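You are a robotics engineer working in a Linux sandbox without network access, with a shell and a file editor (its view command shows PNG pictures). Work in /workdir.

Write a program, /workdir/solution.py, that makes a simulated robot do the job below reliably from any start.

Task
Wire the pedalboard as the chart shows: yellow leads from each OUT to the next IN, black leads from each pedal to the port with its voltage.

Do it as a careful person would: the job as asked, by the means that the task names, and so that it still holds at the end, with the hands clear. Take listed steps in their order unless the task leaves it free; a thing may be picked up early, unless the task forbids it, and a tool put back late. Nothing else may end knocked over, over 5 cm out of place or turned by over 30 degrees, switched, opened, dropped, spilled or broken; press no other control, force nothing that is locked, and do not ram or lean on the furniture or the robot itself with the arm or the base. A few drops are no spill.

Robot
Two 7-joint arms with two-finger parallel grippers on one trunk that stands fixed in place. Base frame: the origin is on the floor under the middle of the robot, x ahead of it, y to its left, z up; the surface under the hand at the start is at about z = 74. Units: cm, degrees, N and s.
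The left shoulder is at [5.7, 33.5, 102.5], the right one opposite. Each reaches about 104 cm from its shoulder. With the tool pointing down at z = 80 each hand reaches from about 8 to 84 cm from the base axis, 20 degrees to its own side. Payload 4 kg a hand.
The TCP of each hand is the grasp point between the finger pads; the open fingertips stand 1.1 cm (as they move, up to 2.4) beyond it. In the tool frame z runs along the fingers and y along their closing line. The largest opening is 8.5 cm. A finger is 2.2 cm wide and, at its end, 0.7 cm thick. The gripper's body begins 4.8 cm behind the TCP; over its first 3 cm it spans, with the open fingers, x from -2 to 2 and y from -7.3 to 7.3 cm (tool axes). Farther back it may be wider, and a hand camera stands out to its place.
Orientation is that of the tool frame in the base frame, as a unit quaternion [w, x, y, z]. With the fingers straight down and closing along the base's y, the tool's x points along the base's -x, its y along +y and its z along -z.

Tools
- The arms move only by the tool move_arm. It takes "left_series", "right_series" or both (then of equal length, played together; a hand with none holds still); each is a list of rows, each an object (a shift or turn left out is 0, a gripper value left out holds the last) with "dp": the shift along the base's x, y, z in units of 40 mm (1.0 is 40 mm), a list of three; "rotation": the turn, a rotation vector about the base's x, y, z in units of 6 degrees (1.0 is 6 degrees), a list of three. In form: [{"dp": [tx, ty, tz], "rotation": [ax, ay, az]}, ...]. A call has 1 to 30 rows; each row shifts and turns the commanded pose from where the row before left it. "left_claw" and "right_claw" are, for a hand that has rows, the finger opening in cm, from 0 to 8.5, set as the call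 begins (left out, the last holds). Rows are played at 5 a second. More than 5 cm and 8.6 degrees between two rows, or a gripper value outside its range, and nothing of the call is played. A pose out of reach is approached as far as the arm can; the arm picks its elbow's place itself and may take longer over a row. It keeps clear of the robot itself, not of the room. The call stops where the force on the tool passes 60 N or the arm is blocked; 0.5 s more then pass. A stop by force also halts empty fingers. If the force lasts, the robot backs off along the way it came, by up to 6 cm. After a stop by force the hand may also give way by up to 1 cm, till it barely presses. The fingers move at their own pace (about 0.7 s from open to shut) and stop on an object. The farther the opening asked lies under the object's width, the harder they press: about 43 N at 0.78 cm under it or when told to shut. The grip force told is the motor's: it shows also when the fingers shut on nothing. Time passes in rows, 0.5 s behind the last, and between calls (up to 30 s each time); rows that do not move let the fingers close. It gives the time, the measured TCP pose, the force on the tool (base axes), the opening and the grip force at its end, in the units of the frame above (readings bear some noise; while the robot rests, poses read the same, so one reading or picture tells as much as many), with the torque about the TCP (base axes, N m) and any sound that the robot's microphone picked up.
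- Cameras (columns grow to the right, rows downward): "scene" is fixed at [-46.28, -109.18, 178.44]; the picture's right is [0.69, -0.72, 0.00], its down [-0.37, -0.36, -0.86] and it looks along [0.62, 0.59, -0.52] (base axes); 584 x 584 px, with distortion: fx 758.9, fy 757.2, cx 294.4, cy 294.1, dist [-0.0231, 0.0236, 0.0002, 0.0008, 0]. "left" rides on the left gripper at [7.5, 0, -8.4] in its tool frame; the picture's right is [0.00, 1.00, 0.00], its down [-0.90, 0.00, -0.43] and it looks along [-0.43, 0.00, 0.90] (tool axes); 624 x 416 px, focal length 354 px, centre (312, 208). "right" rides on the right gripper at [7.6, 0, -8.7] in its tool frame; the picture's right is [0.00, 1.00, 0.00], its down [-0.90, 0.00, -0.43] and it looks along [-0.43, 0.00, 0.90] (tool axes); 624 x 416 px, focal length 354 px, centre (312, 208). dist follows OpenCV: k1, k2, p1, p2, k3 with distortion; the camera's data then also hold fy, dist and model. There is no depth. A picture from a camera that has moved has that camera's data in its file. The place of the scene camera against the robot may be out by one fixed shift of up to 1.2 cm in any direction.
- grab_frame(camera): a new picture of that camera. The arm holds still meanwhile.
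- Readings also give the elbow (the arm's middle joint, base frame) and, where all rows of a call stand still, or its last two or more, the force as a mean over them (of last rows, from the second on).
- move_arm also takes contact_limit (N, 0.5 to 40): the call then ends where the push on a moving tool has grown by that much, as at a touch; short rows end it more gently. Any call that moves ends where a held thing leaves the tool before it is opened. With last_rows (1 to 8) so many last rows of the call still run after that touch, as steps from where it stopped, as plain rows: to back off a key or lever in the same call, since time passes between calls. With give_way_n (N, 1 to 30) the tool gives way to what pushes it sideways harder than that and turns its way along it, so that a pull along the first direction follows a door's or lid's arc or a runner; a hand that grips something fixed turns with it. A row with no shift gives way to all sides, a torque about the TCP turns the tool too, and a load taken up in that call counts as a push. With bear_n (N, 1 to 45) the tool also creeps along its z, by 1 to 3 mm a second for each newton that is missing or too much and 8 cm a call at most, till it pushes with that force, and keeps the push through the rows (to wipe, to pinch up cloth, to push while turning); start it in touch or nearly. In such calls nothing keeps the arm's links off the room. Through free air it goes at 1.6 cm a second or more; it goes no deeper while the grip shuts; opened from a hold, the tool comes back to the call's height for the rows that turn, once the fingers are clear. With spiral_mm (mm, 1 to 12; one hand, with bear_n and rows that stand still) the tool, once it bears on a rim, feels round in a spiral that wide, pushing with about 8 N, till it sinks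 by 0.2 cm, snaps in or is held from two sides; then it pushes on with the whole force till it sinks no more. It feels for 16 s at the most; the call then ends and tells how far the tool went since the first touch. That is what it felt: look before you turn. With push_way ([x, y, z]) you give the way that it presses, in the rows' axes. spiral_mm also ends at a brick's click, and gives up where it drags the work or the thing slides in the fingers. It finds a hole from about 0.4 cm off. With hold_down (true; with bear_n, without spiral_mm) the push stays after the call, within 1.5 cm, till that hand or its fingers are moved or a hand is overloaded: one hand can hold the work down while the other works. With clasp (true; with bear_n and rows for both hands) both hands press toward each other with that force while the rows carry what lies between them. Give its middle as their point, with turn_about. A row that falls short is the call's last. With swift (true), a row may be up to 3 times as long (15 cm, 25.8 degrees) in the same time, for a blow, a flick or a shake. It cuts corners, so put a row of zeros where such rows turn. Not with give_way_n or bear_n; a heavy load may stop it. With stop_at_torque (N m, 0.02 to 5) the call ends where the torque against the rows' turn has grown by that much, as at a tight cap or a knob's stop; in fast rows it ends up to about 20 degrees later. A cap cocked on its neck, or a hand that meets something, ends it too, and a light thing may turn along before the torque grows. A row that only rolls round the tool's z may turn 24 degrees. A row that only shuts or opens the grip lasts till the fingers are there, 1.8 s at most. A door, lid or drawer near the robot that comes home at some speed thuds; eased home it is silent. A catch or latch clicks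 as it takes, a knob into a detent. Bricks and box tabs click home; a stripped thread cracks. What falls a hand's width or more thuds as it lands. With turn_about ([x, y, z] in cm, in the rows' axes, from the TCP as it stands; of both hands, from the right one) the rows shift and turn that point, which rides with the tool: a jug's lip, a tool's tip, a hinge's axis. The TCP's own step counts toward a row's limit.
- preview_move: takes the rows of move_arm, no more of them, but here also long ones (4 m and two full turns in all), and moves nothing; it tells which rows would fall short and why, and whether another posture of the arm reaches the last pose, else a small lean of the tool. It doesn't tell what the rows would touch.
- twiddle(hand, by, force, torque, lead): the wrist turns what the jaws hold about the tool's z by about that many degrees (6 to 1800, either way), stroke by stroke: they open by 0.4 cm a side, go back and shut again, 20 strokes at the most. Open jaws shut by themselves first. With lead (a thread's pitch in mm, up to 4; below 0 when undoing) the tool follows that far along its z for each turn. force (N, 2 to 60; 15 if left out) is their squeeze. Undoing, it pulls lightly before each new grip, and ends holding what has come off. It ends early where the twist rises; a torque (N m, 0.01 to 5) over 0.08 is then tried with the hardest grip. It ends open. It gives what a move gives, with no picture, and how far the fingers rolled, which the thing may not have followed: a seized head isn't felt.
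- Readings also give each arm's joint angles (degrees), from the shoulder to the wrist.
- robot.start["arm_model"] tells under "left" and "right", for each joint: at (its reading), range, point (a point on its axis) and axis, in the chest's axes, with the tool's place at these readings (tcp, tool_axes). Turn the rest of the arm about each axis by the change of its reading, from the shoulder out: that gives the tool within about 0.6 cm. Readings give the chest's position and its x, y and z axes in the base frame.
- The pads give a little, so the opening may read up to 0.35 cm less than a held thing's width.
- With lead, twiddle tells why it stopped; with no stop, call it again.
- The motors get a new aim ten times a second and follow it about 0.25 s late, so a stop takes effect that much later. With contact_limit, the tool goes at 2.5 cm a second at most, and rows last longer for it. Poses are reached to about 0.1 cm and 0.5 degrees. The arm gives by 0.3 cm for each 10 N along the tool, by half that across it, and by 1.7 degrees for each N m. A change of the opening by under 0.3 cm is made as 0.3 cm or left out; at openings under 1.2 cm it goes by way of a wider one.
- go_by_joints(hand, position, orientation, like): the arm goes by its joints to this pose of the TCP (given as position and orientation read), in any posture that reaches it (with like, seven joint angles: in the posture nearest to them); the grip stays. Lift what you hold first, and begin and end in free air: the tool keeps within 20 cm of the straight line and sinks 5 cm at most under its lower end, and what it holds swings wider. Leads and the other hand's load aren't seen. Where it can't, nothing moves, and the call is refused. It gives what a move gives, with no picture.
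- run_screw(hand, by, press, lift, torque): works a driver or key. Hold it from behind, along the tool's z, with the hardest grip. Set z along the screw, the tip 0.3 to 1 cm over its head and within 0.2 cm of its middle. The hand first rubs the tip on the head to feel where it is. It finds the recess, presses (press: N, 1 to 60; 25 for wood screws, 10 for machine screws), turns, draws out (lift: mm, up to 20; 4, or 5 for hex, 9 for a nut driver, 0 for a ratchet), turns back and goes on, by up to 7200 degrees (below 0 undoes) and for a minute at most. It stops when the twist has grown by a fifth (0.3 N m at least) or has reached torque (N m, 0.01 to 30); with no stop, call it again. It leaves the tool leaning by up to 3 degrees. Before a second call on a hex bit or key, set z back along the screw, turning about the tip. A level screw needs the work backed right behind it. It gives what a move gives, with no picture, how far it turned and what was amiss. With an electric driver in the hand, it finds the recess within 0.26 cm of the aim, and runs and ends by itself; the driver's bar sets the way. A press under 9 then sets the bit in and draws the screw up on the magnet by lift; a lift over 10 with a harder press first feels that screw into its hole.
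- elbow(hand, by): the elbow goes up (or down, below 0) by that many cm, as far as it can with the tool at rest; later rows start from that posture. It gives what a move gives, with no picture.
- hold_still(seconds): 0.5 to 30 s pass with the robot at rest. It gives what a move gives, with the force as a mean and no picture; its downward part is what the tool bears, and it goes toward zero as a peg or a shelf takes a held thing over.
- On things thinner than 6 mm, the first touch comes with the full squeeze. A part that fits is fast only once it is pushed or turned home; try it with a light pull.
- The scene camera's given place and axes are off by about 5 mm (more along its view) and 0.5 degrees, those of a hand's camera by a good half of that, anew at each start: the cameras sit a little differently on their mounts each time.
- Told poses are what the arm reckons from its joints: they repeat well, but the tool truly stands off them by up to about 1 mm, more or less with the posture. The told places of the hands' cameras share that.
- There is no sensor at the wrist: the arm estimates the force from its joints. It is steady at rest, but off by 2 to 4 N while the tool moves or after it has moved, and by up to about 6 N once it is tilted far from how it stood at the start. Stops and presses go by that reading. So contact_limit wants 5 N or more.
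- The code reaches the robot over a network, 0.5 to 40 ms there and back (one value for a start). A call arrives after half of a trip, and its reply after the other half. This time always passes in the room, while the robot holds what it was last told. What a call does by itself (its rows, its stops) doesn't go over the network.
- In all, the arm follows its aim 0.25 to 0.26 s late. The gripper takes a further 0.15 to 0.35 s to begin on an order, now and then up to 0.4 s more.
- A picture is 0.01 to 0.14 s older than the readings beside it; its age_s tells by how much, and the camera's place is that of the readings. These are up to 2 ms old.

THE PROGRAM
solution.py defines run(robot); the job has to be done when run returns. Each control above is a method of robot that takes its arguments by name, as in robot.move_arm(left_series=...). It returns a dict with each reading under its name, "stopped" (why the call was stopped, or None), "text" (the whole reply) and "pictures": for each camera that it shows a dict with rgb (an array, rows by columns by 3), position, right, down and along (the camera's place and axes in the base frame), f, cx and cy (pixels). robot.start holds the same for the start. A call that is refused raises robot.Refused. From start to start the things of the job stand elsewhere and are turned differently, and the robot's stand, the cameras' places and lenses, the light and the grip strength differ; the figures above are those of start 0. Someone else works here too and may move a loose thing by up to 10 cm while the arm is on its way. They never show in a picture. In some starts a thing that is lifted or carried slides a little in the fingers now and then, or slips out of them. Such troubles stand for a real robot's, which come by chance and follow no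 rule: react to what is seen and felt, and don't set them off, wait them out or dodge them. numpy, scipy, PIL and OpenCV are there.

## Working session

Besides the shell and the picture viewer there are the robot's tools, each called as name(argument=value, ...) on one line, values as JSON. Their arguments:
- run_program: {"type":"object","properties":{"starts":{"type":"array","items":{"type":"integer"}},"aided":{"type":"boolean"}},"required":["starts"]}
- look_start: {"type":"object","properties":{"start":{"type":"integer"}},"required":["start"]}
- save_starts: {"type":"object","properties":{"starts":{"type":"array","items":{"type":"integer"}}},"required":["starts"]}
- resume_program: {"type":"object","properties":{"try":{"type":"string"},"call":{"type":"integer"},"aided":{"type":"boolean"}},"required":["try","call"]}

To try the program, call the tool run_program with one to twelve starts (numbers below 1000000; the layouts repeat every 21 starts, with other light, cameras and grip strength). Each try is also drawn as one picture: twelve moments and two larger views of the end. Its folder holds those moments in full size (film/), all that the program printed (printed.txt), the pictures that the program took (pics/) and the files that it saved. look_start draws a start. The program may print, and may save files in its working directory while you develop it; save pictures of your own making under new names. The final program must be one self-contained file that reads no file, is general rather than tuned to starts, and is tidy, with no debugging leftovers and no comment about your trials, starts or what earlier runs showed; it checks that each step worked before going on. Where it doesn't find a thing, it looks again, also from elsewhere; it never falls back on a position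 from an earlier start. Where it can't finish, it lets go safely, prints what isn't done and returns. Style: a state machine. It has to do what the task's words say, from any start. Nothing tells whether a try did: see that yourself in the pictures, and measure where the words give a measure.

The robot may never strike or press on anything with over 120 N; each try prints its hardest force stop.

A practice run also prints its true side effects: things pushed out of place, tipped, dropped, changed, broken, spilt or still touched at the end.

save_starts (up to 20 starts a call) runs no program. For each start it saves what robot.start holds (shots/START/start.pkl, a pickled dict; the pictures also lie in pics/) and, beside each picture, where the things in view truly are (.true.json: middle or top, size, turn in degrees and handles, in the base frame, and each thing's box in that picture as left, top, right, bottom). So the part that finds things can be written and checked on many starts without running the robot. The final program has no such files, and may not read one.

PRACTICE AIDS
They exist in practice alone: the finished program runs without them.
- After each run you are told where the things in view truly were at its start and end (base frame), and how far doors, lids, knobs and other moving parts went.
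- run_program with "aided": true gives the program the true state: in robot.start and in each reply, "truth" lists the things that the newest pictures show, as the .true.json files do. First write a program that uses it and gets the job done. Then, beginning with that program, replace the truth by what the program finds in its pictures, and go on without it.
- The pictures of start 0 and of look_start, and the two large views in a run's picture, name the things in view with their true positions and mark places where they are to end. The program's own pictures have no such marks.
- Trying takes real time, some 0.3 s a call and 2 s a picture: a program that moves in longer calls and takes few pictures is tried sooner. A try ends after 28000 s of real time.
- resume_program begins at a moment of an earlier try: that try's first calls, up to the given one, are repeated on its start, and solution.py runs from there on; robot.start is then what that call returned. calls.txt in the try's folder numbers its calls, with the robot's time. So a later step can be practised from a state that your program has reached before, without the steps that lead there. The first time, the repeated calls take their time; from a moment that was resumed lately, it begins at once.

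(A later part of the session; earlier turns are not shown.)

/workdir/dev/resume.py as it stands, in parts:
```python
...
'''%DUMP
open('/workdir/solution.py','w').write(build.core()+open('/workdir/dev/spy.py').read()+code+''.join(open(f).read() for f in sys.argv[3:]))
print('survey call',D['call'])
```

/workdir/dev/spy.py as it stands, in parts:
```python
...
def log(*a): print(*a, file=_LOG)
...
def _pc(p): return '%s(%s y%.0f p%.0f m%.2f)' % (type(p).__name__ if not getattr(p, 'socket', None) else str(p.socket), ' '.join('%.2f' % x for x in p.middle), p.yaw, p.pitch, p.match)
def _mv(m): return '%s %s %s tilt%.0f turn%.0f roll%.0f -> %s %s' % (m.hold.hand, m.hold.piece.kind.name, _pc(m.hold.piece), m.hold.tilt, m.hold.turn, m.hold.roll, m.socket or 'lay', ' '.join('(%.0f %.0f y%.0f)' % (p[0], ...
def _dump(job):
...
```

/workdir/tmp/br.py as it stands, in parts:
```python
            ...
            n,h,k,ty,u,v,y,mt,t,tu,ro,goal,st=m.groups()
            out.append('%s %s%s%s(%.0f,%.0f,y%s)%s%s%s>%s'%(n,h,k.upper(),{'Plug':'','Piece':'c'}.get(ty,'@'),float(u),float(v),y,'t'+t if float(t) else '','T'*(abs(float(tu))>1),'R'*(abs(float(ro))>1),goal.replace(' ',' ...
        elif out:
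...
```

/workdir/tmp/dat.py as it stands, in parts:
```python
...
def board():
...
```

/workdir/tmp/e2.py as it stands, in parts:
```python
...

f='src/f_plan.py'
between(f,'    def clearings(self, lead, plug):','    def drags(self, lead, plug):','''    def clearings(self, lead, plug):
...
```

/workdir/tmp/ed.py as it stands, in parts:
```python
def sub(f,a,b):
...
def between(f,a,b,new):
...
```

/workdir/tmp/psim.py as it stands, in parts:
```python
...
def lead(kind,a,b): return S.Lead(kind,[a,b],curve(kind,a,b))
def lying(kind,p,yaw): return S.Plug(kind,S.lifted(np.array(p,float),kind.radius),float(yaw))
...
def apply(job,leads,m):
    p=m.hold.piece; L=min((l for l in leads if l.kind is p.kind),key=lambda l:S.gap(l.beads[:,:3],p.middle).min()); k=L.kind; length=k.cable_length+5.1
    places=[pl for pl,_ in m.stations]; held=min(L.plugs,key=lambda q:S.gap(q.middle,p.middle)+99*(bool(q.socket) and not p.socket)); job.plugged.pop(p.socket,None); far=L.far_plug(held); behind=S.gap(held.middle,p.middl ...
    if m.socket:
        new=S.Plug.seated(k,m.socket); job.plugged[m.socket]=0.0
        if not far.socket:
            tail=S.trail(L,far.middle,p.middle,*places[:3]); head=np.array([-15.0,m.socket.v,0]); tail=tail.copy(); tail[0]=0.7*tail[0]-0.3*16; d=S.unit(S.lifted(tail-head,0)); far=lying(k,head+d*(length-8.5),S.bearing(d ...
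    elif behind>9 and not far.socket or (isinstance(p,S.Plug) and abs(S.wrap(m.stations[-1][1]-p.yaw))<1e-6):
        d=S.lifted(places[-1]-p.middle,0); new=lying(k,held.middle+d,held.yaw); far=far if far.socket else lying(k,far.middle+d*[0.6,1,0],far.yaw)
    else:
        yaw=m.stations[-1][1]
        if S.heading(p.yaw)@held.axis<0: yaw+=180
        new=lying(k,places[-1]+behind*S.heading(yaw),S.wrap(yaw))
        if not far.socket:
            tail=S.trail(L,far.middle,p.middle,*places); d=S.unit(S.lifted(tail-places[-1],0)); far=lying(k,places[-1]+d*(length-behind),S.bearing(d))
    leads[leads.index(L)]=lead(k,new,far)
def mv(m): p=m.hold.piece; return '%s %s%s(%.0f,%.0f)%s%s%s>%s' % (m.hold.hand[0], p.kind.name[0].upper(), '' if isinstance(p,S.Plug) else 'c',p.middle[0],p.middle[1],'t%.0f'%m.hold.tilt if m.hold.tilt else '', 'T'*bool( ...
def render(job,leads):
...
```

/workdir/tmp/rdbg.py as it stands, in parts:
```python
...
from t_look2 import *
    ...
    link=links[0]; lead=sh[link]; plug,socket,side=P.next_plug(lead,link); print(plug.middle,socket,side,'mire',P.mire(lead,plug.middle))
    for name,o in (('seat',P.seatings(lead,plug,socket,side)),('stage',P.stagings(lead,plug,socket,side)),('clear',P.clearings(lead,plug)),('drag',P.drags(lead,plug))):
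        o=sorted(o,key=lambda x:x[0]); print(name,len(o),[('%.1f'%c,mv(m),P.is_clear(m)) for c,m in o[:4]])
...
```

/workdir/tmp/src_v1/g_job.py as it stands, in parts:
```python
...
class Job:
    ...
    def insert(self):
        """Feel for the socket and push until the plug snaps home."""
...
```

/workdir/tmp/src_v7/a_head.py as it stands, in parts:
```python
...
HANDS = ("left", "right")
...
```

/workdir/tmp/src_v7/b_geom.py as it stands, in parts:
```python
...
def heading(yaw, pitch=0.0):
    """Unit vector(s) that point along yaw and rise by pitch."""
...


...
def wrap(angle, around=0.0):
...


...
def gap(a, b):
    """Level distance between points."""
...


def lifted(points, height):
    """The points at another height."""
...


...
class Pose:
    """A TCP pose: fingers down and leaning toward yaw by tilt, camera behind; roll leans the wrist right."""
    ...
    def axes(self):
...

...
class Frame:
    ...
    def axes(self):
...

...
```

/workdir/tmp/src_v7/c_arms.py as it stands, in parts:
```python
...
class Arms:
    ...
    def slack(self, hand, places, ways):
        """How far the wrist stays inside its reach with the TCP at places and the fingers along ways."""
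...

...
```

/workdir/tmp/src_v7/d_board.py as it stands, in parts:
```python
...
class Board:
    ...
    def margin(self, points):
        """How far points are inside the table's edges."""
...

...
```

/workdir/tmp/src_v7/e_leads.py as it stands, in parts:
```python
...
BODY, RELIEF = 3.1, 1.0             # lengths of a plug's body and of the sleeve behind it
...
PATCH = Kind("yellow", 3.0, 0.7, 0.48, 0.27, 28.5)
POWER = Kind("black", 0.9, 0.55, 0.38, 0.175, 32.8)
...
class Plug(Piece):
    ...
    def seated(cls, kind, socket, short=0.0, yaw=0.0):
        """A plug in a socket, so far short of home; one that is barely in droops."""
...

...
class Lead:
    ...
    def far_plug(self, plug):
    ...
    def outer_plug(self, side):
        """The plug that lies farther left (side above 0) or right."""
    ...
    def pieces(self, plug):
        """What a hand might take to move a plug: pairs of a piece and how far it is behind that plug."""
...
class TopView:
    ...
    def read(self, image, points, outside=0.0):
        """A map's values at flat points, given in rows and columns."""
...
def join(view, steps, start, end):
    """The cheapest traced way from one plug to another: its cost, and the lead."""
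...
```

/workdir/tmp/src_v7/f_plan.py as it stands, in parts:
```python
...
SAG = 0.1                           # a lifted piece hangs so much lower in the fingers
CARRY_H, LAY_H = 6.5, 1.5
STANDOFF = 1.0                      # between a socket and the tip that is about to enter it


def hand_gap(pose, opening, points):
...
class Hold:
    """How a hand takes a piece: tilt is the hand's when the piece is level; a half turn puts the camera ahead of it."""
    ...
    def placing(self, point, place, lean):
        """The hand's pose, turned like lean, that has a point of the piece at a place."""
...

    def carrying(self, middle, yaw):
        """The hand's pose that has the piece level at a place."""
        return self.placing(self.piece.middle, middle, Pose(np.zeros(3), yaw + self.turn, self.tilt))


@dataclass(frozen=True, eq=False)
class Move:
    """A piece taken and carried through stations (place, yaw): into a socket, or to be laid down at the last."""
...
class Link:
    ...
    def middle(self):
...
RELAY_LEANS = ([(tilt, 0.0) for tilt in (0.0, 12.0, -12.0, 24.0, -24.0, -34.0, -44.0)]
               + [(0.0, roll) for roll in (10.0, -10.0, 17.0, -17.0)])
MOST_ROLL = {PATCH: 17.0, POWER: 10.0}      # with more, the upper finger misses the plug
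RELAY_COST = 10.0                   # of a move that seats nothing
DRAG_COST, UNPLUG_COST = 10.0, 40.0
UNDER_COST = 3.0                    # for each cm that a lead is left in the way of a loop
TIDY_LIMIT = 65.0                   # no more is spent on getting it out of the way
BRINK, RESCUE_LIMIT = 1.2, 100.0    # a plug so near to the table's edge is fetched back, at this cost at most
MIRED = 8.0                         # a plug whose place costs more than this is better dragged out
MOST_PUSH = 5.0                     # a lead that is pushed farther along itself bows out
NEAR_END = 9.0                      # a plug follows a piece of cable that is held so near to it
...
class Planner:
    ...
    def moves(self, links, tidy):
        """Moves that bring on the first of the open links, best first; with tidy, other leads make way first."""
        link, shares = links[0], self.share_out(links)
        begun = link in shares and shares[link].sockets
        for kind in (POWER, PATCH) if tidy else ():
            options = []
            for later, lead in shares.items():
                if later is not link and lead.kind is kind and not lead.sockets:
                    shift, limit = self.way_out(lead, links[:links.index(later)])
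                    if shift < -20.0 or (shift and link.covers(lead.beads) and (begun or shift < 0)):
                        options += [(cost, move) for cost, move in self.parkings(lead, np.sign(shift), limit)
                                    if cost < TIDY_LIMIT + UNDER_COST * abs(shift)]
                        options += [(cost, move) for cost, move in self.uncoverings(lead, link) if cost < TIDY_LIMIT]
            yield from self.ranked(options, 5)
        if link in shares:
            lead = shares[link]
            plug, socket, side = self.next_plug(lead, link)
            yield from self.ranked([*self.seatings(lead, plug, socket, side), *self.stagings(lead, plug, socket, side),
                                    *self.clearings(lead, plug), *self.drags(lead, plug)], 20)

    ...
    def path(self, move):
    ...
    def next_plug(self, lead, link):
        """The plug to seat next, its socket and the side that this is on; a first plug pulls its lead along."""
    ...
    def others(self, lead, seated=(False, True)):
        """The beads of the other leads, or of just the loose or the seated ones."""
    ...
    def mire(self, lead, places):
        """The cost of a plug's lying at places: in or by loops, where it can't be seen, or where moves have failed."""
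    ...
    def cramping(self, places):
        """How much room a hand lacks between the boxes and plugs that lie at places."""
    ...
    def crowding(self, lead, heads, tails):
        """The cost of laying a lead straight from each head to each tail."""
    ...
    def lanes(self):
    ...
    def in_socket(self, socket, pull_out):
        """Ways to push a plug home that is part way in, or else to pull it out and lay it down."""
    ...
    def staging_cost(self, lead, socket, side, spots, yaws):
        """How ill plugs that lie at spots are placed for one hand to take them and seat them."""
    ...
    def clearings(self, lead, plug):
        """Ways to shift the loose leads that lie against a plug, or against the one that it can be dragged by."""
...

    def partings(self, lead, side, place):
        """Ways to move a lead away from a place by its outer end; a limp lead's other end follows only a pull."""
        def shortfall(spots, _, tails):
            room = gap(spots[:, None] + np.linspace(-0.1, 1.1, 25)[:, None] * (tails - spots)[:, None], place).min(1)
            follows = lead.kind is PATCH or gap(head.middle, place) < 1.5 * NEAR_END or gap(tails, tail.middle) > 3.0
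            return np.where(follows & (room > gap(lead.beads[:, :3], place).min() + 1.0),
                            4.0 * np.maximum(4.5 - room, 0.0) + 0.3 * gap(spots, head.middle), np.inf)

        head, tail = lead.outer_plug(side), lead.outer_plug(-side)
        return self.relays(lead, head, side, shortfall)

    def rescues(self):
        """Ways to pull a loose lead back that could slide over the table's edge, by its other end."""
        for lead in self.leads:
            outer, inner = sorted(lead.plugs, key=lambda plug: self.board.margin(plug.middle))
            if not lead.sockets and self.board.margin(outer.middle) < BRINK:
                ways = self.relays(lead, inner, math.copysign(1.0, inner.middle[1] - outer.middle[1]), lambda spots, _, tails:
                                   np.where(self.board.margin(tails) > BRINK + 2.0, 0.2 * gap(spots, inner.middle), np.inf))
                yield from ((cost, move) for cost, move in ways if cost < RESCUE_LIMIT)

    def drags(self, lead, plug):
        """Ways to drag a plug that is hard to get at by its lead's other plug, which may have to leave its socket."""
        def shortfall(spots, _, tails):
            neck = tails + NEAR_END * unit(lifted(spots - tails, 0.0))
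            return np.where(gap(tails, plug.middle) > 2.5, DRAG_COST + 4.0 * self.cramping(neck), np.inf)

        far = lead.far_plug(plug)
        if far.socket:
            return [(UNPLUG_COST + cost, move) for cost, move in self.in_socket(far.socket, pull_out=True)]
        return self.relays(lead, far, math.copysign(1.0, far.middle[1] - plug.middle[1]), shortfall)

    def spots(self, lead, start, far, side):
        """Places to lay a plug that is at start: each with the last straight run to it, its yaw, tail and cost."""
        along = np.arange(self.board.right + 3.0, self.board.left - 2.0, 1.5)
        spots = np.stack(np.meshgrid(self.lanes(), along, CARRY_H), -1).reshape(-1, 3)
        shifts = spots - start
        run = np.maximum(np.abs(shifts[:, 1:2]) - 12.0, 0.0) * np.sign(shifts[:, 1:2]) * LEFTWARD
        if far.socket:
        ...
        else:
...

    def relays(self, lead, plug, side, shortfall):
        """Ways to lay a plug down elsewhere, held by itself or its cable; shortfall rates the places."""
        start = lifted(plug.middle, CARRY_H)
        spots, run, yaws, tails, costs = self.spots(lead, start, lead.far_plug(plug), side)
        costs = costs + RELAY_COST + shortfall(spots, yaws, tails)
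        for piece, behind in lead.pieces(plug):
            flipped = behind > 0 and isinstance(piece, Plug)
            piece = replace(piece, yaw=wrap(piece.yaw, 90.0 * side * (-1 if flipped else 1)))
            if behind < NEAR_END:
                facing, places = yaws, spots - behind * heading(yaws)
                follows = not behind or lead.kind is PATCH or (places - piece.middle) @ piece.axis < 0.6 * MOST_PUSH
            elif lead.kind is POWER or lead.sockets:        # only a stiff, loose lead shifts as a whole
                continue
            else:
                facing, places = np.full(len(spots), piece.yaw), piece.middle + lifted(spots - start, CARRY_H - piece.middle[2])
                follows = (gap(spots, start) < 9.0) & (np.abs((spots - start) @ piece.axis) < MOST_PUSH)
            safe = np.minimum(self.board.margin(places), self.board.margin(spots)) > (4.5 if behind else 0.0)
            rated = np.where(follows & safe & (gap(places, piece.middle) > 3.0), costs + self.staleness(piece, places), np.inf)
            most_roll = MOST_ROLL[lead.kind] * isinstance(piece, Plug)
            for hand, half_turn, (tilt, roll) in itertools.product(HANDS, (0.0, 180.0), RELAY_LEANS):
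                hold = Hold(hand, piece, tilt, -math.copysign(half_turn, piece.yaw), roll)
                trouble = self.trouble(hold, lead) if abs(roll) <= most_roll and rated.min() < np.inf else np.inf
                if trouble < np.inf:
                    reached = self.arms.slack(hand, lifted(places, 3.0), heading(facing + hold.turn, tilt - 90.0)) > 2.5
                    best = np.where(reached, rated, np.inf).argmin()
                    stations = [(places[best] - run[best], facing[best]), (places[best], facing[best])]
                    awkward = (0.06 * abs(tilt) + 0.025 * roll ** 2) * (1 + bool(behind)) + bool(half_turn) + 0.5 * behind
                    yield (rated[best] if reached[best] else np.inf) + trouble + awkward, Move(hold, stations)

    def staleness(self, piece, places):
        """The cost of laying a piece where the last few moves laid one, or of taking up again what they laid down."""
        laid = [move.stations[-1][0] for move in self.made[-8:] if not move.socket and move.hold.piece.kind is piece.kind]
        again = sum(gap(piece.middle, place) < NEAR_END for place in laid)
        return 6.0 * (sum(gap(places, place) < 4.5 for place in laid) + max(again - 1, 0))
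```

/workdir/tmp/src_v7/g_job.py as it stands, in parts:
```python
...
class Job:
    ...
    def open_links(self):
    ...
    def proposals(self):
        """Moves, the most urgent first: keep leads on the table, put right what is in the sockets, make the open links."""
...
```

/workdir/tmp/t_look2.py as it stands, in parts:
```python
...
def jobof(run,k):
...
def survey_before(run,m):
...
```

```bash
cd /workdir && python3 - <<'E'
import sys; sys.path.insert(0,'tmp')
from ed import *
f='src/f_plan.py'
sub(f,"""CARRY_H, LAY_H = 6.5, 1.5
""","""CARRY_H, LAY_H = 6.5, 1.5
HOIST_H, TOUCH_H = 45.0, 37.0       # a power lead held so high hangs free, or just touches the table
HOIST_LEAN = 30.0                   # up there the wrist leans back toward the robot, for reach
""")
sub(f,'''    def carrying(self, middle, yaw):
        """The hand's pose that has the piece level at a place."""
        return self.placing(self.piece.middle, middle, Pose(np.zeros(3), yaw + self.turn, self.tilt))
''','''    def carrying(self, middle, yaw):
        """The hand's pose that has the piece level at a place."""
        roll = -HOIST_LEAN * math.sin(math.radians(yaw + self.turn)) * (middle[2] >= TOUCH_H)
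        return self.placing(self.piece.middle, middle, Pose(np.zeros(3), yaw + self.turn, self.tilt, roll))
''')
sub(f,"""DRAG_COST, UNPLUG_COST = 10.0, 40.0
""","""DRAG_COST, HOIST_COST, UNPLUG_COST = 10.0, 15.0, 40.0
JAM_COST = 20.0                     # of pulling a lead whose far end would take another lead along
""")
between(f,"    def drags(self, lead, plug):","    def spots(self",'''    def drags(self, lead, plug, socket, side):
        """Ways to drag a plug that is hard to get at by its lead's other plug, which may have to leave its socket."""
        def shortfall(spots, yaws, tails):
            neck = tails + NEAR_END * heading(yaws)
            ill_placed = np.minimum(self.staging_cost(lead, socket, side, tails, wrap(yaws + 180.0)), RELAY_COST)
            return np.where(gap(tails, plug.middle) > 2.5, DRAG_COST + 4.0 * self.cramping(neck) + 0.5 * ill_placed, np.inf)

        far = lead.far_plug(plug)
        if far.socket:
            return [(UNPLUG_COST + cost, move) for cost, move in self.in_socket(far.socket, pull_out=True)]
        return self.relays(lead, far, math.copysign(1.0, far.middle[1] - plug.middle[1]), shortfall)

    def is_jammed(self, lead, plug):
        """Whether a power lead's end lies against or across another loose lead."""
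        end = lead.beads[gap(lead.beads[:, :3], plug.middle) < NEAR_END]
        beads = self.others(lead, seated=[False])
        return lead.kind is POWER and (gap(end[:, None, :3], beads[:, :3]) - end[:, 3:] - beads[:, 3]).min() < 0.3

    def places(self):
        """Places over the table at which a plug may be laid down."""
        along = np.arange(self.board.right + 3.0, self.board.left - 2.0, 1.5)
        return np.stack(np.meshgrid(self.lanes(), along, CARRY_H), -1).reshape(-1, 3)

''')
sub(f,"""        along = np.arange(self.board.right + 3.0, self.board.left - 2.0, 1.5)
        spots = np.stack(np.meshgrid(self.lanes(), along, CARRY_H), -1).reshape(-1, 3)
        shifts = spots - start
""","""        spots = self.places()
        shifts = spots - start
""")
sub(f,"*self.clearings(lead, plug), *self.drags(lead, plug)], 20)","*self.clearings(lead, plug), *self.drags(lead, plug, socket, side)], 20)")
between(f,"    def relays(self","    def staleness(",'''    def relays(self, lead, plug, side, shortfall):
        """Ways to lay a plug down elsewhere; shortfall rates its places, with their yaws and those of the lead's far end."""
        yield from self.pulls(lead, plug, side, shortfall)
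        if lead.kind is POWER and plug.match and not lead.sockets:
            yield from self.hoists(lead, plug, side, shortfall)

    def holds(self, lead, piece, behind=0.0):
        """Ways to hold a piece that is so far behind the plug to be laid down, with their costs."""
        most_roll = MOST_ROLL[lead.kind] * isinstance(piece, Plug)
        for hand, half_turn, (tilt, roll) in itertools.product(HANDS, (0.0, 180.0), RELAY_LEANS):
            hold = Hold(hand, piece, tilt, -math.copysign(half_turn, piece.yaw), roll)
            trouble = self.trouble(hold, lead) if abs(roll) <= most_roll else np.inf
            if trouble < np.inf:
                yield trouble + (0.06 * abs(tilt) + 0.025 * roll ** 2) * (1 + bool(behind)) + bool(half_turn) + 0.5 * behind, hold

    def reaches(self, hold, places, yaws):
        """Whether the hand can lay what it holds down at places."""
        return self.arms.slack(hold.hand, lifted(places, 3.0), heading(yaws + hold.turn, hold.tilt - 90.0)) > 2.5

    def pulls(self, lead, plug, side, shortfall):
        """Ways to take a plug over the table, held by itself or its cable, with the rest of its lead trailing."""
        start, far = lifted(plug.middle, CARRY_H), lead.far_plug(plug)
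        spots, run, yaws, tails, costs = self.spots(lead, start, far, side)
        costs = costs + RELAY_COST + shortfall(spots, yaws, tails)
        costs += JAM_COST * (gap(tails, far.middle) > 1.0) * (not far.socket and self.is_jammed(lead, far))
        for piece, behind in lead.pieces(plug):
            flipped = behind > 0 and isinstance(piece, Plug)
            piece = replace(piece, yaw=wrap(piece.yaw, 90.0 * side * (-1 if flipped else 1)))
            if behind < NEAR_END:
                facing, places = yaws, spots - behind * heading(yaws)
                follows = not behind or lead.kind is PATCH or (places - piece.middle) @ piece.axis < 0.6 * MOST_PUSH
            elif lead.kind is POWER or lead.sockets:        # only a stiff, loose lead shifts as a whole
                continue
            else:
                facing, places = np.full(len(spots), piece.yaw), piece.middle + lifted(spots - start, CARRY_H - piece.middle[2])
                follows = (gap(spots, start) < 9.0) & (np.abs((spots - start) @ piece.axis) < MOST_PUSH)
            safe = np.minimum(self.board.margin(places), self.board.margin(spots)) > (4.5 if behind else 0.0)
            rated = np.where(follows & safe & (gap(places, piece.middle) > 3.0), costs + self.staleness(piece, places), np.inf)
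            for trouble, hold in self.holds(lead, piece, behind) if rated.min() < np.inf else ():
                own = np.where(self.reaches(hold, places, facing), rated, np.inf)
                best = own.argmin()
                yield own[best] + trouble, Move(hold, [(places[best] - run[best], facing[best]), (places[best], facing[best])])

    def hoists(self, lead, plug, side, shortfall):
        """Ways to lift a limp lead right off the table by a plug, which frees it from others, and to lay it out afresh."""
        length, facing = lead.kind.cable_length + BODY + RELIEF, 90.0 * side
        spots, yaws = np.repeat(self.places(), 3, axis=0), np.tile(facing + np.array([-10.0, 0.0, 10.0]), len(self.places()))
        tails = spots - length * heading(yaws)
        landings = lifted(tails - 3.0 * heading(yaws), HOIST_H)
        costs = (RELAY_COST + HOIST_COST + shortfall(spots, yaws, tails) + self.crowding(lead, spots, tails) + self.staleness(plug, spots)
                 + self.mire(lead, spots) + self.mire(lead, tails) + self.mire(lead, landings) + 0.05 * gap(spots, plug.middle))
        costs[(self.board.margin(landings) < 4.5) | (landings[:, 0] > -8.0)] = np.inf
        peaks = lifted(np.linspace(lead.far_plug(plug).middle, plug.middle, 9)[:5], HOIST_H)
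        peaks[:, 0] = np.clip(peaks[:, 0], self.board.front + 6.0, -9.0)
        for trouble, hold in self.holds(lead, replace(plug, yaw=wrap(plug.yaw, facing))) if costs.min() < np.inf else ():
            way = hold.carrying(peaks[0], facing).axes[:, 2]
            over_peaks, over_landings = (self.arms.slack(hold.hand, places - 2.0 * way, way) > 2.5 for places in (peaks, landings))
            own = np.where(self.reaches(hold, spots, yaws) & over_landings & over_peaks.any(), costs, np.inf)
            best, peak = own.argmin(), over_peaks.argmax()
            stations = [peaks[peak], landings[best], lifted(landings[best], TOUCH_H), spots[best]]
            yield own[best] + trouble + peak, Move(hold, [(place, yaws[best]) for place in stations])

''')
sub('tmp/rdbg.py',"P.drags(lead,plug)","P.drags(lead,plug,socket,side)")
sub('tmp/psim.py',"'R'*bool(m.hold.roll),","'R'*bool(m.hold.roll)+'H'*any(s[0][2]>30 for s in m.stations),")
sub('tmp/psim.py',"    elif behind>9 and","    elif any(pl[2]>30 for pl in places):\n        yaw=m.stations[-1][1]; new=lying(k,places[-1],yaw); far=lying(k,places[-1]-length*S.heading(yaw),S.wrap(yaw+180))\n    elif behind>9 and")
sub('dev/spy.py',"m.socket or 'lay', ' '.join('(%.0f %.0f y%.0f)' % (p[0], p[1], y)","m.socket or 'lay', ' '.join(('HOIST' if p[2] > 30 else '') + '(%.0f %.0f y%.0f)' % (p[0], p[1], y)")
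sub('tmp/br.py',"goal.replace(' ','') if goal!='lay' else st","goal.replace(' ','') if goal[:3]!='lay' else 'H'*('HOIST' in l)+st")
E
python3 tmp/rdbg.py 023_start126 11 12 13 14 2>&1 | cut -c1-330; python3 tmp/rdbg.py 023_start147 13 14 15 16 17 25 35 43 2>&1 | cut -c1-330
```

```text
black lead between blue 12V and grey 12V ([array([ -3. , -15.4]), array([ -2.8, -51.8])], (0.0, None))
black lead between grey 18V and green 18V ([array([ -4. , -18.4]), array([-10.1, -53. ])], (0.0, None))
yellow lead between green OUT and brown IN ([array([ -9. , -57.5]), array([ -8.4, -24.8])], (0.0, None))
[ -2.96 -15.4    0.55] blue 12V 1.0 mire 4.306078014133998
seat 64 [('inf', 'l B(-3,-15)t12>blu12V', False), ('inf', 'l B(-3,-15)t12>blu12V', False), ('inf', 'l B(-3,-15)t12>blu12V', False), ('inf', 'l B(-3,-15)t12>blu12V', False)]
stage 0 []
clear 50 [('34.3', 'r B(-10,-53)RH>(-12,-53)', True), ('35.1', 'r B(-10,-53)TRH>(-12,-53)', True), ('51.6', 'r B(-10,-53)R>(-16,-57)', True), ('52.4', 'r B(-10,-53)TR>(-16,-57)', True)]
drag 42 [('35.9', 'r B(-3,-52)H>(-15,-39)', True), ('36.6', 'r B(-3,-52)t12H>(-15,-39)', True), ('36.6', 'r B(-3,-52)t-12H>(-15,-39)', True), ('36.9', 'r B(-3,-52)TH>(-15,-39)', True)]
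['r B(-10,-53)RH>(-12,-53)', 'r B(-10,-53)TRH>(-12,-53)', 'r B(-3,-52)H>(-15,-39)', 'r B(-3,-52)t12H>(-15,-39)', 'r B(-3,-52)t-12H>(-15,-39)', 'r B(-3,-52)TH>(-15,-39)']
black lead between blue 12V and grey 12V ([array([ -4.2, -19.6]), array([ -2.3, -55.3])], (0.0, None))
black lead between grey 18V and green 18V ([array([-16.4, -57.2]), array([ -5.3, -23.6])], (0.0, None))
yellow lead between green OUT and brown IN ([array([-10.4, -24.8]), array([-10.9, -57.3])], (0.0, None))
[ -4.17 -19.6    0.55] blue 12V 1.0 mire 0.0
seat 64 [('inf', 'l B(-4,-20)t12>blu12V', False), ('inf', 'l B(-4,-20)t12>blu12V', False), ('inf', 'l B(-4,-20)t12>blu12V', False), ('inf', 'l B(-4,-20)t12>blu12V', False)]
stage 0 []
clear 18 [('26.6', 'r B(-16,-57)TH>(-15,-57)', True), ('26.7', 'r B(-16,-57)H>(-15,-57)', True), ('27.3', 'r B(-16,-57)t12TH>(-15,-57)', True), ('27.3', 'r B(-16,-57)t-12TH>(-15,-57)', True)]
drag 20 [('36.0', 'r B(-2,-55)H>(-15,-39)', True), ('36.7', 'r B(-2,-55)t12H>(-15,-39)', True), ('37.5', 'r B(-2,-55)TH>(-15,-39)', True), ('38.2', 'r B(-2,-55)t-12TH>(-15,-39)', True)]
['r B(-16,-57)TH>(-15,-57)', 'r B(-16,-57)H>(-15,-57)', 'r B(-16,-57)t12TH>(-15,-57)', 'r B(-16,-57)t-12TH>(-15,-57)', 'r B(-16,-57)t12H>(-15,-57)', 'r B(-16,-57)t-12H>(-15,-57)']
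black lead between blue 12V and grey 12V ([array([-15.6, -57.9]), array([ -4.4, -24.4])], (0.0, None))
black lead between grey 18V and green 18V ([array([ -7.4, -58.8]), array([ -4.2, -22. ])], (0.0, None))
yellow lead between green OUT and brown IN ([array([-10.3, -24.9]), array([-10.8, -57.5])], (0.0, None))
[ -4.44 -24.43   0.55] blue 12V 1.0 mire 0.0
seat 64 [('inf', 'l B(-4,-24)t12>blu12V', False), ('inf', 'l B(-4,-24)t12>blu12V', False), ('inf', 'l B(-4,-24)t12>blu12V', False), ('inf', 'l B(-4,-24)t12>blu12V', False)]
stage 0 []
clear 16 [('27.5', 'r B(-7,-59)H>(-7,-57)', True), ('28.2', 'r B(-7,-59)t12H>(-7,-57)', True), ('28.2', 'r B(-7,-59)t-12H>(-7,-57)', True), ('28.5', 'r B(-7,-59)TH>(-7,-57)', True)]
drag 18 [('36.9', 'r B(-16,-58)TH>(-15,-39)', True), ('37.2', 'r B(-16,-58)H>(-15,-39)', True), ('37.6', 'r B(-16,-58)t12TH>(-15,-39)', True), ('37.6', 'r B(-16,-58)t-12TH>(-15,-39)', True)]
['r B(-7,-59)H>(-7,-57)', 'r B(-7,-59)t12H>(-7,-57)', 'r B(-7,-59)t-12H>(-7,-57)', 'r B(-7,-59)TH>(-7,-57)', 'r B(-7,-59)t24H>(-7,-57)', 'r B(-7,-59)t12TH>(-7,-57)']
black lead between blue 12V and grey 12V ([array([-16.6, -53.6]), array([ -3.9, -24.4])], (0.0, None))
black lead between grey 18V and green 18V ([array([ -7.4, -58.7]), array([ -2.7, -22.2])], (0.0, None))
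yellow lead between green OUT and brown IN ([array([-15. , -43.3]), array([ -1.6, -17.2])], (0.0, None))
[ -3.92 -24.41   0.55] blue 12V 1.0 mire 0.0
seat 64 [('inf', 'l B(-4,-24)t12>blu12V', False), ('inf', 'l B(-4,-24)t12>blu12V', False), ('inf', 'l B(-4,-24)t12>blu12V', False), ('inf', 'l B(-4,-24)t12>blu12V', False)]
stage 1 [('89.6', 'r Bc(-4,-33)t-44T>(-15,-25)', True)]
clear 16 [('26.5', 'r B(-7,-59)H>(-7,-57)', True), ('27.2', 'r B(-7,-59)t12H>(-7,-57)', True), ('27.2', 'r B(-7,-59)t-12H>(-7,-57)', True), ('27.5', 'r B(-7,-59)TH>(-7,-57)', True)]
drag 18 [('36.5', 'r B(-17,-54)H>(-9,-38)', True), ('37.2', 'r B(-17,-54)t12H>(-9,-38)', True), ('37.2', 'r B(-17,-54)t-12H>(-9,-38)', True), ('37.5', 'r B(-17,-54)TH>(-9,-38)', True)]
['r B(-7,-59)H>(-7,-57)', 'r B(-7,-59)t12H>(-7,-57)', 'r B(-7,-59)t-12H>(-7,-57)', 'r B(-7,-59)TH>(-7,-57)', 'r B(-7,-59)t24H>(-7,-57)', 'r B(-7,-59)t12TH>(-7,-57)']
black lead between blue 12V and grey 12V ([array([-10.4, -53.5]), array([ -4.3, -19.1])], (0.0, None))
black lead between grey 18V and green 18V ([array([ -2.7, -52.7]), array([ -2.8, -16.5])], (0.0, None))
yellow lead between green OUT and brown IN ([array([ -8.3, -25.3]), array([ -9. , -58.1])], (0.0, None))
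[ -4.28 -19.06   0.55] blue 12V 1.0 mire 0.0
seat 64 [('inf', 'l B(-4,-19)t12>blu12V', False), ('inf', 'l B(-4,-19)t12>blu12V', False), ('inf', 'l B(-4,-19)t12>blu12V', False), ('inf', 'l B(-4,-19)t12>blu12V', False)]
stage 0 []
clear 290 [('28.9', 'r B(-3,-53)H>(-13,-51)', True), ('29.6', 'r B(-3,-53)t12H>(-13,-51)', True), ('29.6', 'r B(-3,-53)t-12H>(-13,-51)', True), ('29.9', 'r B(-3,-53)TH>(-13,-51)', True)]
drag 36 [('44.0', 'r B(-10,-54)RH>(-15,-39)', True), ('44.8', 'r B(-10,-54)TRH>(-15,-39)', True), ('63.8', 'r B(-10,-54)R>(-16,-58)', True), ('64.7', 'r B(-10,-54)TR>(-16,-58)', True)]
['r B(-3,-53)H>(-13,-51)', 'r B(-3,-53)t12H>(-13,-51)', 'r B(-3,-53)t-12H>(-13,-51)', 'r B(-3,-53)TH>(-13,-51)', 'r B(-3,-53)t24H>(-13,-51)', 'r B(-3,-53)t12TH>(-13,-51)']
black lead between blue 12V and grey 12V ([array([ -4.2, -19.1]), array([-10.3, -53.5])], (0.0, None))
black lead between grey 18V and green 18V ([array([ -2.6, -52.6]), array([ -5.6, -25.5])], (0.0, None))
yellow lead between green OUT and brown IN ([array([-16.3, -58. ]), array([ -8.4, -26.1])], (0.0, None))
[ -4.24 -19.14   0.55] blue 12V 1.0 mire 0.0
seat 64 [('inf', 'l B(-4,-19)t12>blu12V', False), ('inf', 'l B(-4,-19)t12>blu12V', False), ('inf', 'l B(-4,-19)t12>blu12V', False), ('inf', 'l B(-4,-19)t12>blu12V', False)]
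stage 0 []
clear 0 []
drag 75 [('36.1', 'r B(-10,-54)H>(-15,-34)', True), ('36.9', 'r B(-10,-54)t-12H>(-15,-34)', True), ('37.0', 'r B(-10,-54)TH>(-15,-34)', True), ('37.1', 'r B(-10,-54)t12H>(-15,-39)', True)]
['r B(-10,-54)H>(-15,-34)', 'r B(-10,-54)t-12H>(-15,-34)', 'r B(-10,-54)TH>(-15,-34)', 'r B(-10,-54)t12H>(-15,-39)', 'r B(-10,-54)t-24H>(-15,-34)', 'r B(-10,-54)t12TH>(-15,-34)']
black lead between blue 12V and grey 12V ([array([ -3.3, -17.3]), array([ -2.3, -53.3])], (0.0, None))
black lead between grey 18V and green 18V ([array([-13.3, -57.9]), array([ -5.7, -22.1])], (0.0, None))
yellow lead between green OUT and brown IN ([array([ -8.4, -26.2]), array([-16.3, -57.8])], (0.0, None))
[ -3.32 -17.28   0.55] blue 12V 1.0 mire 0.0
seat 64 [('inf', 'l B(-3,-17)t12>blu12V', False), ('inf', 'l B(-3,-17)t12>blu12V', False), ('inf', 'l B(-3,-17)t12>blu12V', False), ('inf', 'l B(-3,-17)t12>blu12V', False)]
stage 1 [('91.7', 'r Bc(-5,-24)t-34T>(-12,-18)', True)]
clear 0 []
drag 47 [('36.2', 'r B(-2,-53)H>(-15,-34)', True), ('37.0', 'r B(-2,-53)t-12H>(-15,-34)', False), ('37.2', 'r B(-2,-53)TH>(-15,-34)', True), ('37.3', 'r B(-2,-53)t12H>(-15,-39)', True)]
['r B(-2,-53)H>(-15,-34)', 'r B(-2,-53)TH>(-15,-34)', 'r B(-2,-53)t12H>(-15,-39)', 'r B(-2,-53)t-12TH>(-15,-39)', 'r B(-2,-53)RH>(-15,-34)', 'r B(-2,-53)TRH>(-15,-34)']
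black lead between blue 12V and grey 12V ([array([ -8.7, -58. ]), array([ -4. , -21.3])], (0.0, None))
black lead between grey 18V and green 18V ([array([ -4.3, -24.2]), array([-12.8, -58.9])], (0.0, None))
yellow lead between green OUT and brown IN ([array([-16.3, -57.9]), array([ -8.3, -26.2])], (0.0, None))
[ -4.03 -21.32   0.17] blue 12V 1.0 mire 20.0
seat 0 []
stage 0 []
clear 18 [('28.7', 'r B(-13,-59)TH>(-12,-58)', True), ('28.8', 'r B(-13,-59)H>(-12,-58)', True), ('29.4', 'r B(-13,-59)t12TH>(-12,-58)', True), ('29.4', 'r B(-13,-59)t-12TH>(-12,-58)', True)]
drag 34 [('36.4', 'r B(-9,-58)H>(-15,-34)', True), ('37.1', 'r B(-9,-58)t-12H>(-15,-34)', True), ('37.3', 'r B(-9,-58)TH>(-15,-34)', True), ('37.3', 'r B(-9,-58)t12H>(-15,-39)', True)]
['r B(-13,-59)TH>(-12,-58)', 'r B(-13,-59)H>(-12,-58)', 'r B(-13,-59)t12TH>(-12,-58)', 'r B(-13,-59)t-12TH>(-12,-58)', 'r B(-13,-59)t12H>(-12,-58)', 'r B(-13,-59)t-12H>(-12,-58)']
black lead between blue 12V and grey 12V ([array([-18.2, -59.5]), array([ -5.6, -27.8])], (0.0, None))
black lead between grey 18V and green 18V ([array([ -8.5, -34.7]), array([-13.8, -71.4])], (0.0, None))
yellow lead between green OUT and brown IN ([array([-16.1, -58.1]), array([ -8.3, -26.2])], (0.0, None))
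[ -5.56 -27.79   0.55] blue 12V 1.0 mire 0.0
seat 64 [('9.6', 'r B(-6,-28)t28>blu12V', True), ('9.6', 'r B(-6,-28)t28>blu12V', True), ('9.9', 'r B(-6,-28)t28>blu12V', True), ('9.9', 'r B(-6,-28)t28>blu12V', True)]
stage 20 [('31.6', 'r B(-6,-28)t24H>(-15,-3)', True), ('33.9', 'r B(-6,-28)t-24TH>(-15,-3)', True), ('34.1', 'r B(-6,-28)RH>(-15,-3)', True), ('35.5', 'r B(-6,-28)t-34TH>(-15,-3)', True)]
clear 412 [('35.7', 'r Y(-8,-26)t-34>(-10,-18)', True), ('35.9', 'r Y(-8,-26)t-24>(-10,-18)', True), ('36.1', 'r Y(-8,-26)t-12>(-10,-18)', True), ('36.3', 'r Y(-8,-26)>(-10,-18)', True)]
drag 18 [('77.3', 'r B(-18,-59)TH>(-15,-34)', True), ('78.1', 'r B(-18,-59)t12TH>(-15,-34)', True), ('78.2', 'r B(-18,-59)H>(-15,-34)', True), ('78.3', 'r B(-18,-59)t-12TH>(-15,-39)', True)]
['r B(-9,-35)R>(-10,-21)', 'r B(-9,-35)TR>(-10,-21)', 'r B(-9,-35)RH>(-16,-18)', 'r B(-9,-35)TRH>(-16,-18)', 'r B(-9,-35)t-34T>(-10,-21)', 'r B(-9,-35)t-44T>(-10,-21)']
black lead between blue 12V and grey 12V ([array([ -5.9, -25.7]), array([-13. , -62.1])], (0.0, None))
black lead between grey 18V and green 18V ([array([ -4. , -24.5]), array([-18.5, -58.4])], (0.0, None))
yellow lead between green OUT and brown IN ([array([-15.2, -43.9]), array([-13. , -11.5])], (np.float64(-8.855682846243067), np.float64(-15.934538227075178)))
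[ -5.91 -25.73   0.55] blue 12V 1.0 mire 0.0
seat 64 [('inf', 'l B(-6,-26)t12>blu12V', False), ('inf', 'l B(-6,-26)t12>blu12V', False), ('inf', 'l B(-6,-26)t12>blu12V', False), ('inf', 'l B(-6,-26)t12>blu12V', False)]
stage 4 [('62.4', 'r B(-6,-26)R>(-15,-3)', True), ('63.4', 'r B(-6,-26)TR>(-15,-3)', True), ('71.4', 'r B(-6,-26)RH>(-16,5)', True), ('72.4', 'r B(-6,-26)TRH>(-16,5)', True)]
clear 18 [('28.5', 'r B(-19,-58)TH>(-16,-57)', True), ('28.9', 'r B(-19,-58)H>(-16,-57)', True), ('29.2', 'r B(-19,-58)t12TH>(-16,-57)', True), ('29.2', 'r B(-19,-58)t-12TH>(-16,-57)', True)]
drag 0 []
['r B(-6,-26)R>(-7,-18)', 'r B(-6,-26)TR>(-7,-18)', 'r B(-6,-26)RH>(-9,-16)', 'r B(-6,-26)TRH>(-9,-16)', 'r B(-19,-58)TH>(-16,-57)', 'r B(-19,-58)H>(-16,-57)']
black lead between blue 12V and grey 12V ([array([-16.8, -59.9]), array([ -9.4, -23. ])], (0.0, None))
black lead between grey 18V and green 18V ([array([-12.2, -59.4]), array([ -7.9, -23.4])], (0.0, None))
yellow lead between green OUT and brown IN ([array([-12.9, -11.5]), array([-15.2, -44. ])], (np.float64(-8.838496066050913), np.float64(-15.934538227075178)))
[ -9.36 -23.02   0.55] blue 12V 1.0 mire 0.0
seat 64 [('46.0', 'r B(-9,-23)t28>blu12V', True), ('46.7', 'r B(-9,-23)t28>blu12V', True), ('47.5', 'r B(-9,-23)t28>blu12V', True), ('47.9', 'r B(-9,-23)t28>blu12V', True)]
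stage 40 [('68.8', 'r B(-9,-23)H>(-16,-3)', True), ('69.5', 'r B(-9,-23)t12H>(-16,-3)', True), ('69.5', 'r B(-9,-23)t-12H>(-16,-3)', True), ('69.8', 'r B(-9,-23)TH>(-16,-3)', True)]
clear 16 [('31.4', 'r B(-12,-59)H>(-9,-58)', True), ('32.2', 'r B(-12,-59)t12H>(-9,-58)', True), ('32.2', 'r B(-12,-59)t-12H>(-9,-58)', True), ('32.4', 'r B(-12,-59)TH>(-9,-58)', True)]
drag 18 [('40.0', 'r B(-17,-60)H>(-9,-39)', True), ('40.7', 'r B(-17,-60)t12H>(-9,-39)', True), ('40.7', 'r B(-17,-60)t-12H>(-9,-39)', True), ('40.8', 'r B(-17,-60)TH>(-9,-39)', True)]
['r B(-12,-59)H>(-9,-58)', 'r B(-12,-59)t12H>(-9,-58)', 'r B(-12,-59)t-12H>(-9,-58)', 'r B(-12,-59)TH>(-9,-58)', 'r B(-12,-59)t24H>(-9,-58)', 'r B(-12,-59)t12TH>(-9,-58)']
black lead between blue 12V and grey 12V ([array([-14. , -57.6]), array([-12.9, -20.9])], (0.0, None))
black lead between grey 18V and green 18V ([array([-15.9, -58. ]), array([-14.4, -21.4])], (0.0, None))
yellow lead between green OUT and brown IN ([array([ -7.5, -15.8]), array([-16.6, -47.2])], (np.float64(-4.342734337538662), np.float64(-15.934538227075178)))
[-12.89 -20.86   0.55] blue 12V 1.0 mire 0.0
seat 64 [('46.0', 'r B(-13,-21)t28>blu12V', True), ('46.8', 'r B(-13,-21)t28>blu12V', True), ('47.7', 'r B(-13,-21)t28>blu12V', True), ('48.8', 'r B(-13,-21)t28>blu12V', True)]
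stage 40 [('67.4', 'r B(-13,-21)H>(-16,0)', True), ('68.2', 'r B(-13,-21)t12H>(-16,0)', True), ('68.2', 'r B(-13,-21)t-12H>(-16,0)', True), ('68.9', 'r B(-13,-21)t24H>(-16,0)', False)]
clear 156 [('61.5', 'r B(-14,-21)>(-18,-22)', True), ('62.3', 'r B(-14,-21)t12>(-18,-22)', True), ('62.3', 'r B(-14,-21)t-12>(-18,-22)', True), ('62.5', 'r B(-14,-21)T>(-18,-22)', True)]
drag 17 [('76.8', 'r B(-14,-58)H>(-9,-37)', True), ('77.5', 'r B(-14,-58)t12H>(-9,-37)', True), ('77.5', 'r B(-14,-58)t-12H>(-9,-37)', True), ('77.8', 'r B(-14,-58)TH>(-9,-37)', True)]
['r B(-13,-21)t28>blu12V', 'r B(-13,-21)t28>blu12V', 'r B(-13,-21)t28>blu12V', 'r B(-13,-21)t28>blu12V', 'r B(-13,-21)t28>blu12V', 'r B(-13,-21)t28>blu12V']
```

```bash
cd /workdir && python3 - <<'E'
import sys; sys.path.insert(0,'tmp')
from ed import *
f='src/f_plan.py'
between(f,"    def relays(self","    def holds(","")
sub(f,'''    def pulls(self, lead, plug, side, shortfall):
        """Ways to take a plug over the table, held by itself or its cable, with the rest of its lead trailing."""
        start, far = lifted(plug.middle, CARRY_H), lead.far_plug(plug)
        spots, run, yaws, tails, costs = self.spots(lead, start, far, side)
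        costs = costs + RELAY_COST + shortfall(spots, yaws, tails)
        costs += JAM_COST * (gap(tails, far.middle) > 1.0) * (not far.socket and self.is_jammed(lead, far))
''','''    def relays(self, lead, plug, side, shortfall):
        """Ways to lay a plug down elsewhere, held by itself or its cable; shortfall rates the places, yaws and tails."""
        start = lifted(plug.middle, CARRY_H)
        spots, run, yaws, tails, costs = self.spots(lead, start, lead.far_plug(plug), side)
        costs = costs + RELAY_COST + shortfall(spots, yaws, tails)
''')
between(f,"    def drags(self","    def places(",'''    def drags(self, lead, plug):
        """Ways to drag a plug that is hard to get at by its lead's other plug, which may have to leave its socket."""
        def shortfall(spots, yaws, tails):
            cost = DRAG_COST + self.jam(lead, plug) + 4.0 * self.cramping(tails + NEAR_END * heading(yaws))
            return np.where(gap(tails, plug.middle) > 2.5, cost, np.inf)

        far = lead.far_plug(plug)
        if far.socket:
            return [(UNPLUG_COST + cost, move) for cost, move in self.in_socket(far.socket, pull_out=True)]
        return self.relays(lead, far, math.copysign(1.0, far.middle[1] - plug.middle[1]), shortfall)

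    def fetchings(self, link):
        """Ways to hoist any loose lead for a link by its far end, and to lay its near end where that can be seated."""
        for lead in self.leads:
            if lead.kind is link.kind:
                plug, socket, side = self.next_plug(lead, link)
                yield from self.hoists(lead, lead.far_plug(plug), -side, lambda _, yaws, tails:
                                       self.staging_cost(lead, socket, side, tails, wrap(yaws + 180.0)))

    def jam(self, lead, plug):
        """The cost of pulling on a power lead's end that lies against another loose lead, which tends to come along."""
        end, beads = lead.beads[gap(lead.beads[:, :3], plug.middle) < NEAR_END], self.others(lead, seated=[False])
        return JAM_COST * (lead.kind is POWER and (gap(end[:, None, :3], beads[:, :3]) - end[:, 3:] - beads[:, 3]).min() < 0.3)

''')
sub(f,"*self.clearings(lead, plug), *self.drags(lead, plug, socket, side)], 20)","*self.clearings(lead, plug), *self.drags(lead, plug),\n                                    *(() if begun else self.fetchings(link))], 20)")
between(f,"    def partings(self","    def rescues(",'''    def partings(self, lead, side, place):
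        """Ways to move a lead away from a place by its outer end; a limp lead's other end follows only a pull."""
        def shortfall(spots, _, tails):
            room = gap(spots[:, None] + np.linspace(-0.1, 1.1, 25)[:, None] * (tails - spots)[:, None], place).min(1)
            follows = lead.kind is PATCH or gap(head.middle, place) < 1.5 * NEAR_END or gap(tails, tail.middle) > 3.0
            return np.where(follows & (room > gap(lead.beads[:, :3], place).min() + 1.0),
                            4.0 * np.maximum(4.5 - room, 0.0) + 0.3 * gap(spots, head.middle), np.inf)

        head, tail = lead.outer_plug(side), lead.outer_plug(-side)
        yield from ((cost + self.jam(lead, tail), move) for cost, move in self.relays(lead, head, side, shortfall))
        yield from ((cost + RELAY_COST, move) for cost, move in self.hoists(lead, head, side, shortfall))

''')
sub(f,'''and to lay it out afresh."""
''','''and to lay it out afresh."""
        if lead.kind is PATCH or lead.sockets or not plug.match:
            return
''')
sub(f,"DRAG_COST, HOIST_COST, UNPLUG_COST = 10.0, 15.0, 40.0\nJAM_COST = 20.0                     # of pulling a lead whose far end would take another lead along\n","DRAG_COST, JAM_COST, HOIST_COST, UNPLUG_COST = 10.0, 20.0, 20.0, 40.0\n")
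sub(f,"BRINK, RESCUE_LIMIT = 1.2, 100.0 ","BRINK, RESCUE_LIMIT = 1.2, 40.0  ")
sub('tmp/rdbg.py',"('drag',P.drags(lead,plug,socket,side))","('drag',P.drags(lead,plug)),('fetch',P.fetchings(link))")
E
cat > tmp/t_hoist.py <<'E'
"""first proposal in each saved survey; prints those that are hoists, with the move really made"""
import sys,glob,pickle,re; sys.path.insert(0,'/workdir/tmp')
from t_look2 import *
from psim import mv
tot=0
for run in sorted(sum([glob.glob('runs/'+a+'*') for a in sys.argv[1:]],[])):
    run=run[5:]; L=open(f'runs/{run}/log.txt').read(); out=[]
    for m in re.findall(r'^MOVE (\d+) ',L,re.M):
        job=jobof(run,survey_before(run,int(m))); job.tried=job.tried[:int(m)]
        if not job.open_links or job.open_links[0].kind is S.PATCH and len(job.open_links)>1: continue
        tot+=1; x=next(job.proposals(),None)
        if x and 'H' in mv(x): out.append(m+' '+mv(x))
    print(run,out,flush=True)
print(tot)
E
(python3 tmp/t_hoist.py 023_ > tmp/h1.txt 2>&1 &) ; python3 tmp/t_hoist.py 022_ 021_start4 > tmp/h2.txt 2>&1; sleep 20; cat tmp/h1.txt tmp/h2.txt
```

```text
Traceback (most recent call last):
  File "sol", line 1569, in fetchings
  File "sol", line 1358, in next_plug
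StopIteration

The above exception was the direct cause of the following exception:

Traceback (most recent call last):
  File "/workdir/tmp/t_hoist.py", line 11, in <module>
    tot+=1; x=next(job.proposals(),None)
              ~~~~^^^^^^^^^^^^^^^^^^^^^^
  File "sol", line 1848, in proposals
  File "sol", line 1304, in moves
RuntimeError: generator raised StopIteration
Traceback (most recent call last):
  File "sol", line 1569, in fetchings
  File "sol", line 1358, in next_plug
StopIteration

The above exception was the direct cause of the following exception:

Traceback (most recent call last):
  File "/workdir/tmp/t_hoist.py", line 11, in <module>
    tot+=1; x=next(job.proposals(),None)
              ~~~~^^^^^^^^^^^^^^^^^^^^^^
  File "sol", line 1848, in proposals
  File "sol", line 1304, in moves
RuntimeError: generator raised StopIteration
```

```bash
cd /workdir && python3 - <<'E'
import sys; sys.path.insert(0,'tmp')
from ed import *
f='src/f_plan.py'
sub(f,"            if lead.kind is link.kind:\n","            if lead.kind is link.kind and not lead.sockets:\n")
sub(f,"        if link in shares:\n            lead = shares[link]","        if link in shares and len(shares[link].sockets) < 2:\n            lead = shares[link]")
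E
(python3 tmp/t_hoist.py 023_ > tmp/h1.txt 2>&1 &) ; python3 tmp/t_hoist.py 022_ > tmp/h2.txt 2>&1; sleep 30; cat tmp/h1.txt tmp/h2.txt
```

```text
023_start126 ['11 r B(-3,-52)H>(-15,-39)', '12 r B(-2,-55)H>(-15,-39)', '13 r B(-7,-59)H>(-15,-39)', '14 r B(-17,-54)H>(-9,-38)', '15 r B(-10,-51)H>(-9,-38)', '16 r B(-12,-57)H>(-9,-38)', '17 r B(-12,-57)H>(-9,-38)', '18 r B(-12,-57)H>(-9,-38)', '19 r B(-12,-57)H>(-9,-38)', '24 r B(-18,-59)H>(-9,-38)', '25 r B(-12,-56)H>(-9,-35)', '26 r B(-12,-56)H>(-9,-36)', '27 r B(-7,-59)H>(-9,-35)', '28 r B(-7,-59)H>(-9,-35)', '29 r B(-7,-59)H>(-9,-35)', '30 r B(-7,-59)H>(-9,-35)', '31 r B(-7,-59)H>(-9,-35)', '32 r B(-7,-59)H>(-9,-35)', '33 r B(-7,-58)H>(-9,-38)', '34 r B(-7,-59)H>(-9,-38)', '35 r B(-18,-57)H>(-9,-38)', '36 r B(-18,-58)H>(-9,-38)', '39 r B(-18,-57)H>(-9,-38)', '40 r B(-6,-59)H>(-9,-38)', '41 r B(-6,-59)H>(-9,-38)']
023_start132 []
023_start147 ['13 r B(-3,-53)H>(-15,-39)', '14 r B(-10,-54)H>(-15,-34)', '15 r B(-2,-53)H>(-15,-34)', '16 r B(-9,-58)H>(-15,-34)', '24 r B(-19,-58)TH>(-15,-39)', '25 r B(-19,-58)TH>(-9,-31)', '27 r B(-19,-58)TH>(-9,-31)', '28 r B(-19,-58)TH>(-9,-31)', '29 r B(-19,-58)TH>(-9,-31)', '30 r B(-19,-58)TH>(-9,-31)', '31 r B(-19,-58)TH>(-9,-31)', '32 r B(-19,-58)TH>(-9,-31)', '33 r B(-19,-58)TH>(-9,-37)', '34 r B(-13,-59)H>(-9,-37)', '35 r B(-17,-60)H>(-9,-39)', '36 r B(-12,-59)H>(-9,-37)', '38 r B(-17,-60)H>(-9,-39)', '42 r B(-14,-58)H>(-9,-36)', '46 r B(-14,-58)H>(-9,-37)']
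023_start153 []
023_start65 []
023_start68 []
023_start70 []
023_start71 []
023_start73 ['19 r B(-9,-53)H>(-9,-53)']
023_start75 []
023_start80 []
023_start82 []
210
022_start105 ['13 r B(-3,-54)H>(-15,-40)', '14 r B(-10,-55)H>(-15,-40)', '15 r B(-2,-59)H>(-15,-40)', '16 r B(-7,-60)H>(-15,-40)', '17 r B(-12,-60)H>(-15,-40)', '18 r B(-9,-58)TH>(-15,-40)', '19 r B(-7,-60)H>(-15,-40)', '20 r B(-7,-56)TH>(-15,-40)', '21 r B(-7,-60)H>(-15,-40)', '22 r B(-12,-60)TH>(-15,-40)', '23 r B(-18,-62)TH>(-15,-40)', '24 r B(-13,-59)TH>(-15,-40)', '25 r B(-7,-60)H>(-15,-40)', '26 r B(-12,-60)H>(-15,-40)', '27 r B(-18,-62)TH>(-15,-40)', '28 r B(-18,-62)TH>(-9,-33)', '30 r B(-18,-54)H>(-9,-33)', '31 r B(-17,-53)TH>(-9,-33)', '32 r B(-18,-53)TH>(-9,-33)']
022_start111 []
022_start59 []
022_start61 []
022_start64 []
022_start66 []
022_start67 []
022_start72 []
022_start77 []
022_start78 []
022_start81 []
022_start95 []
189
```

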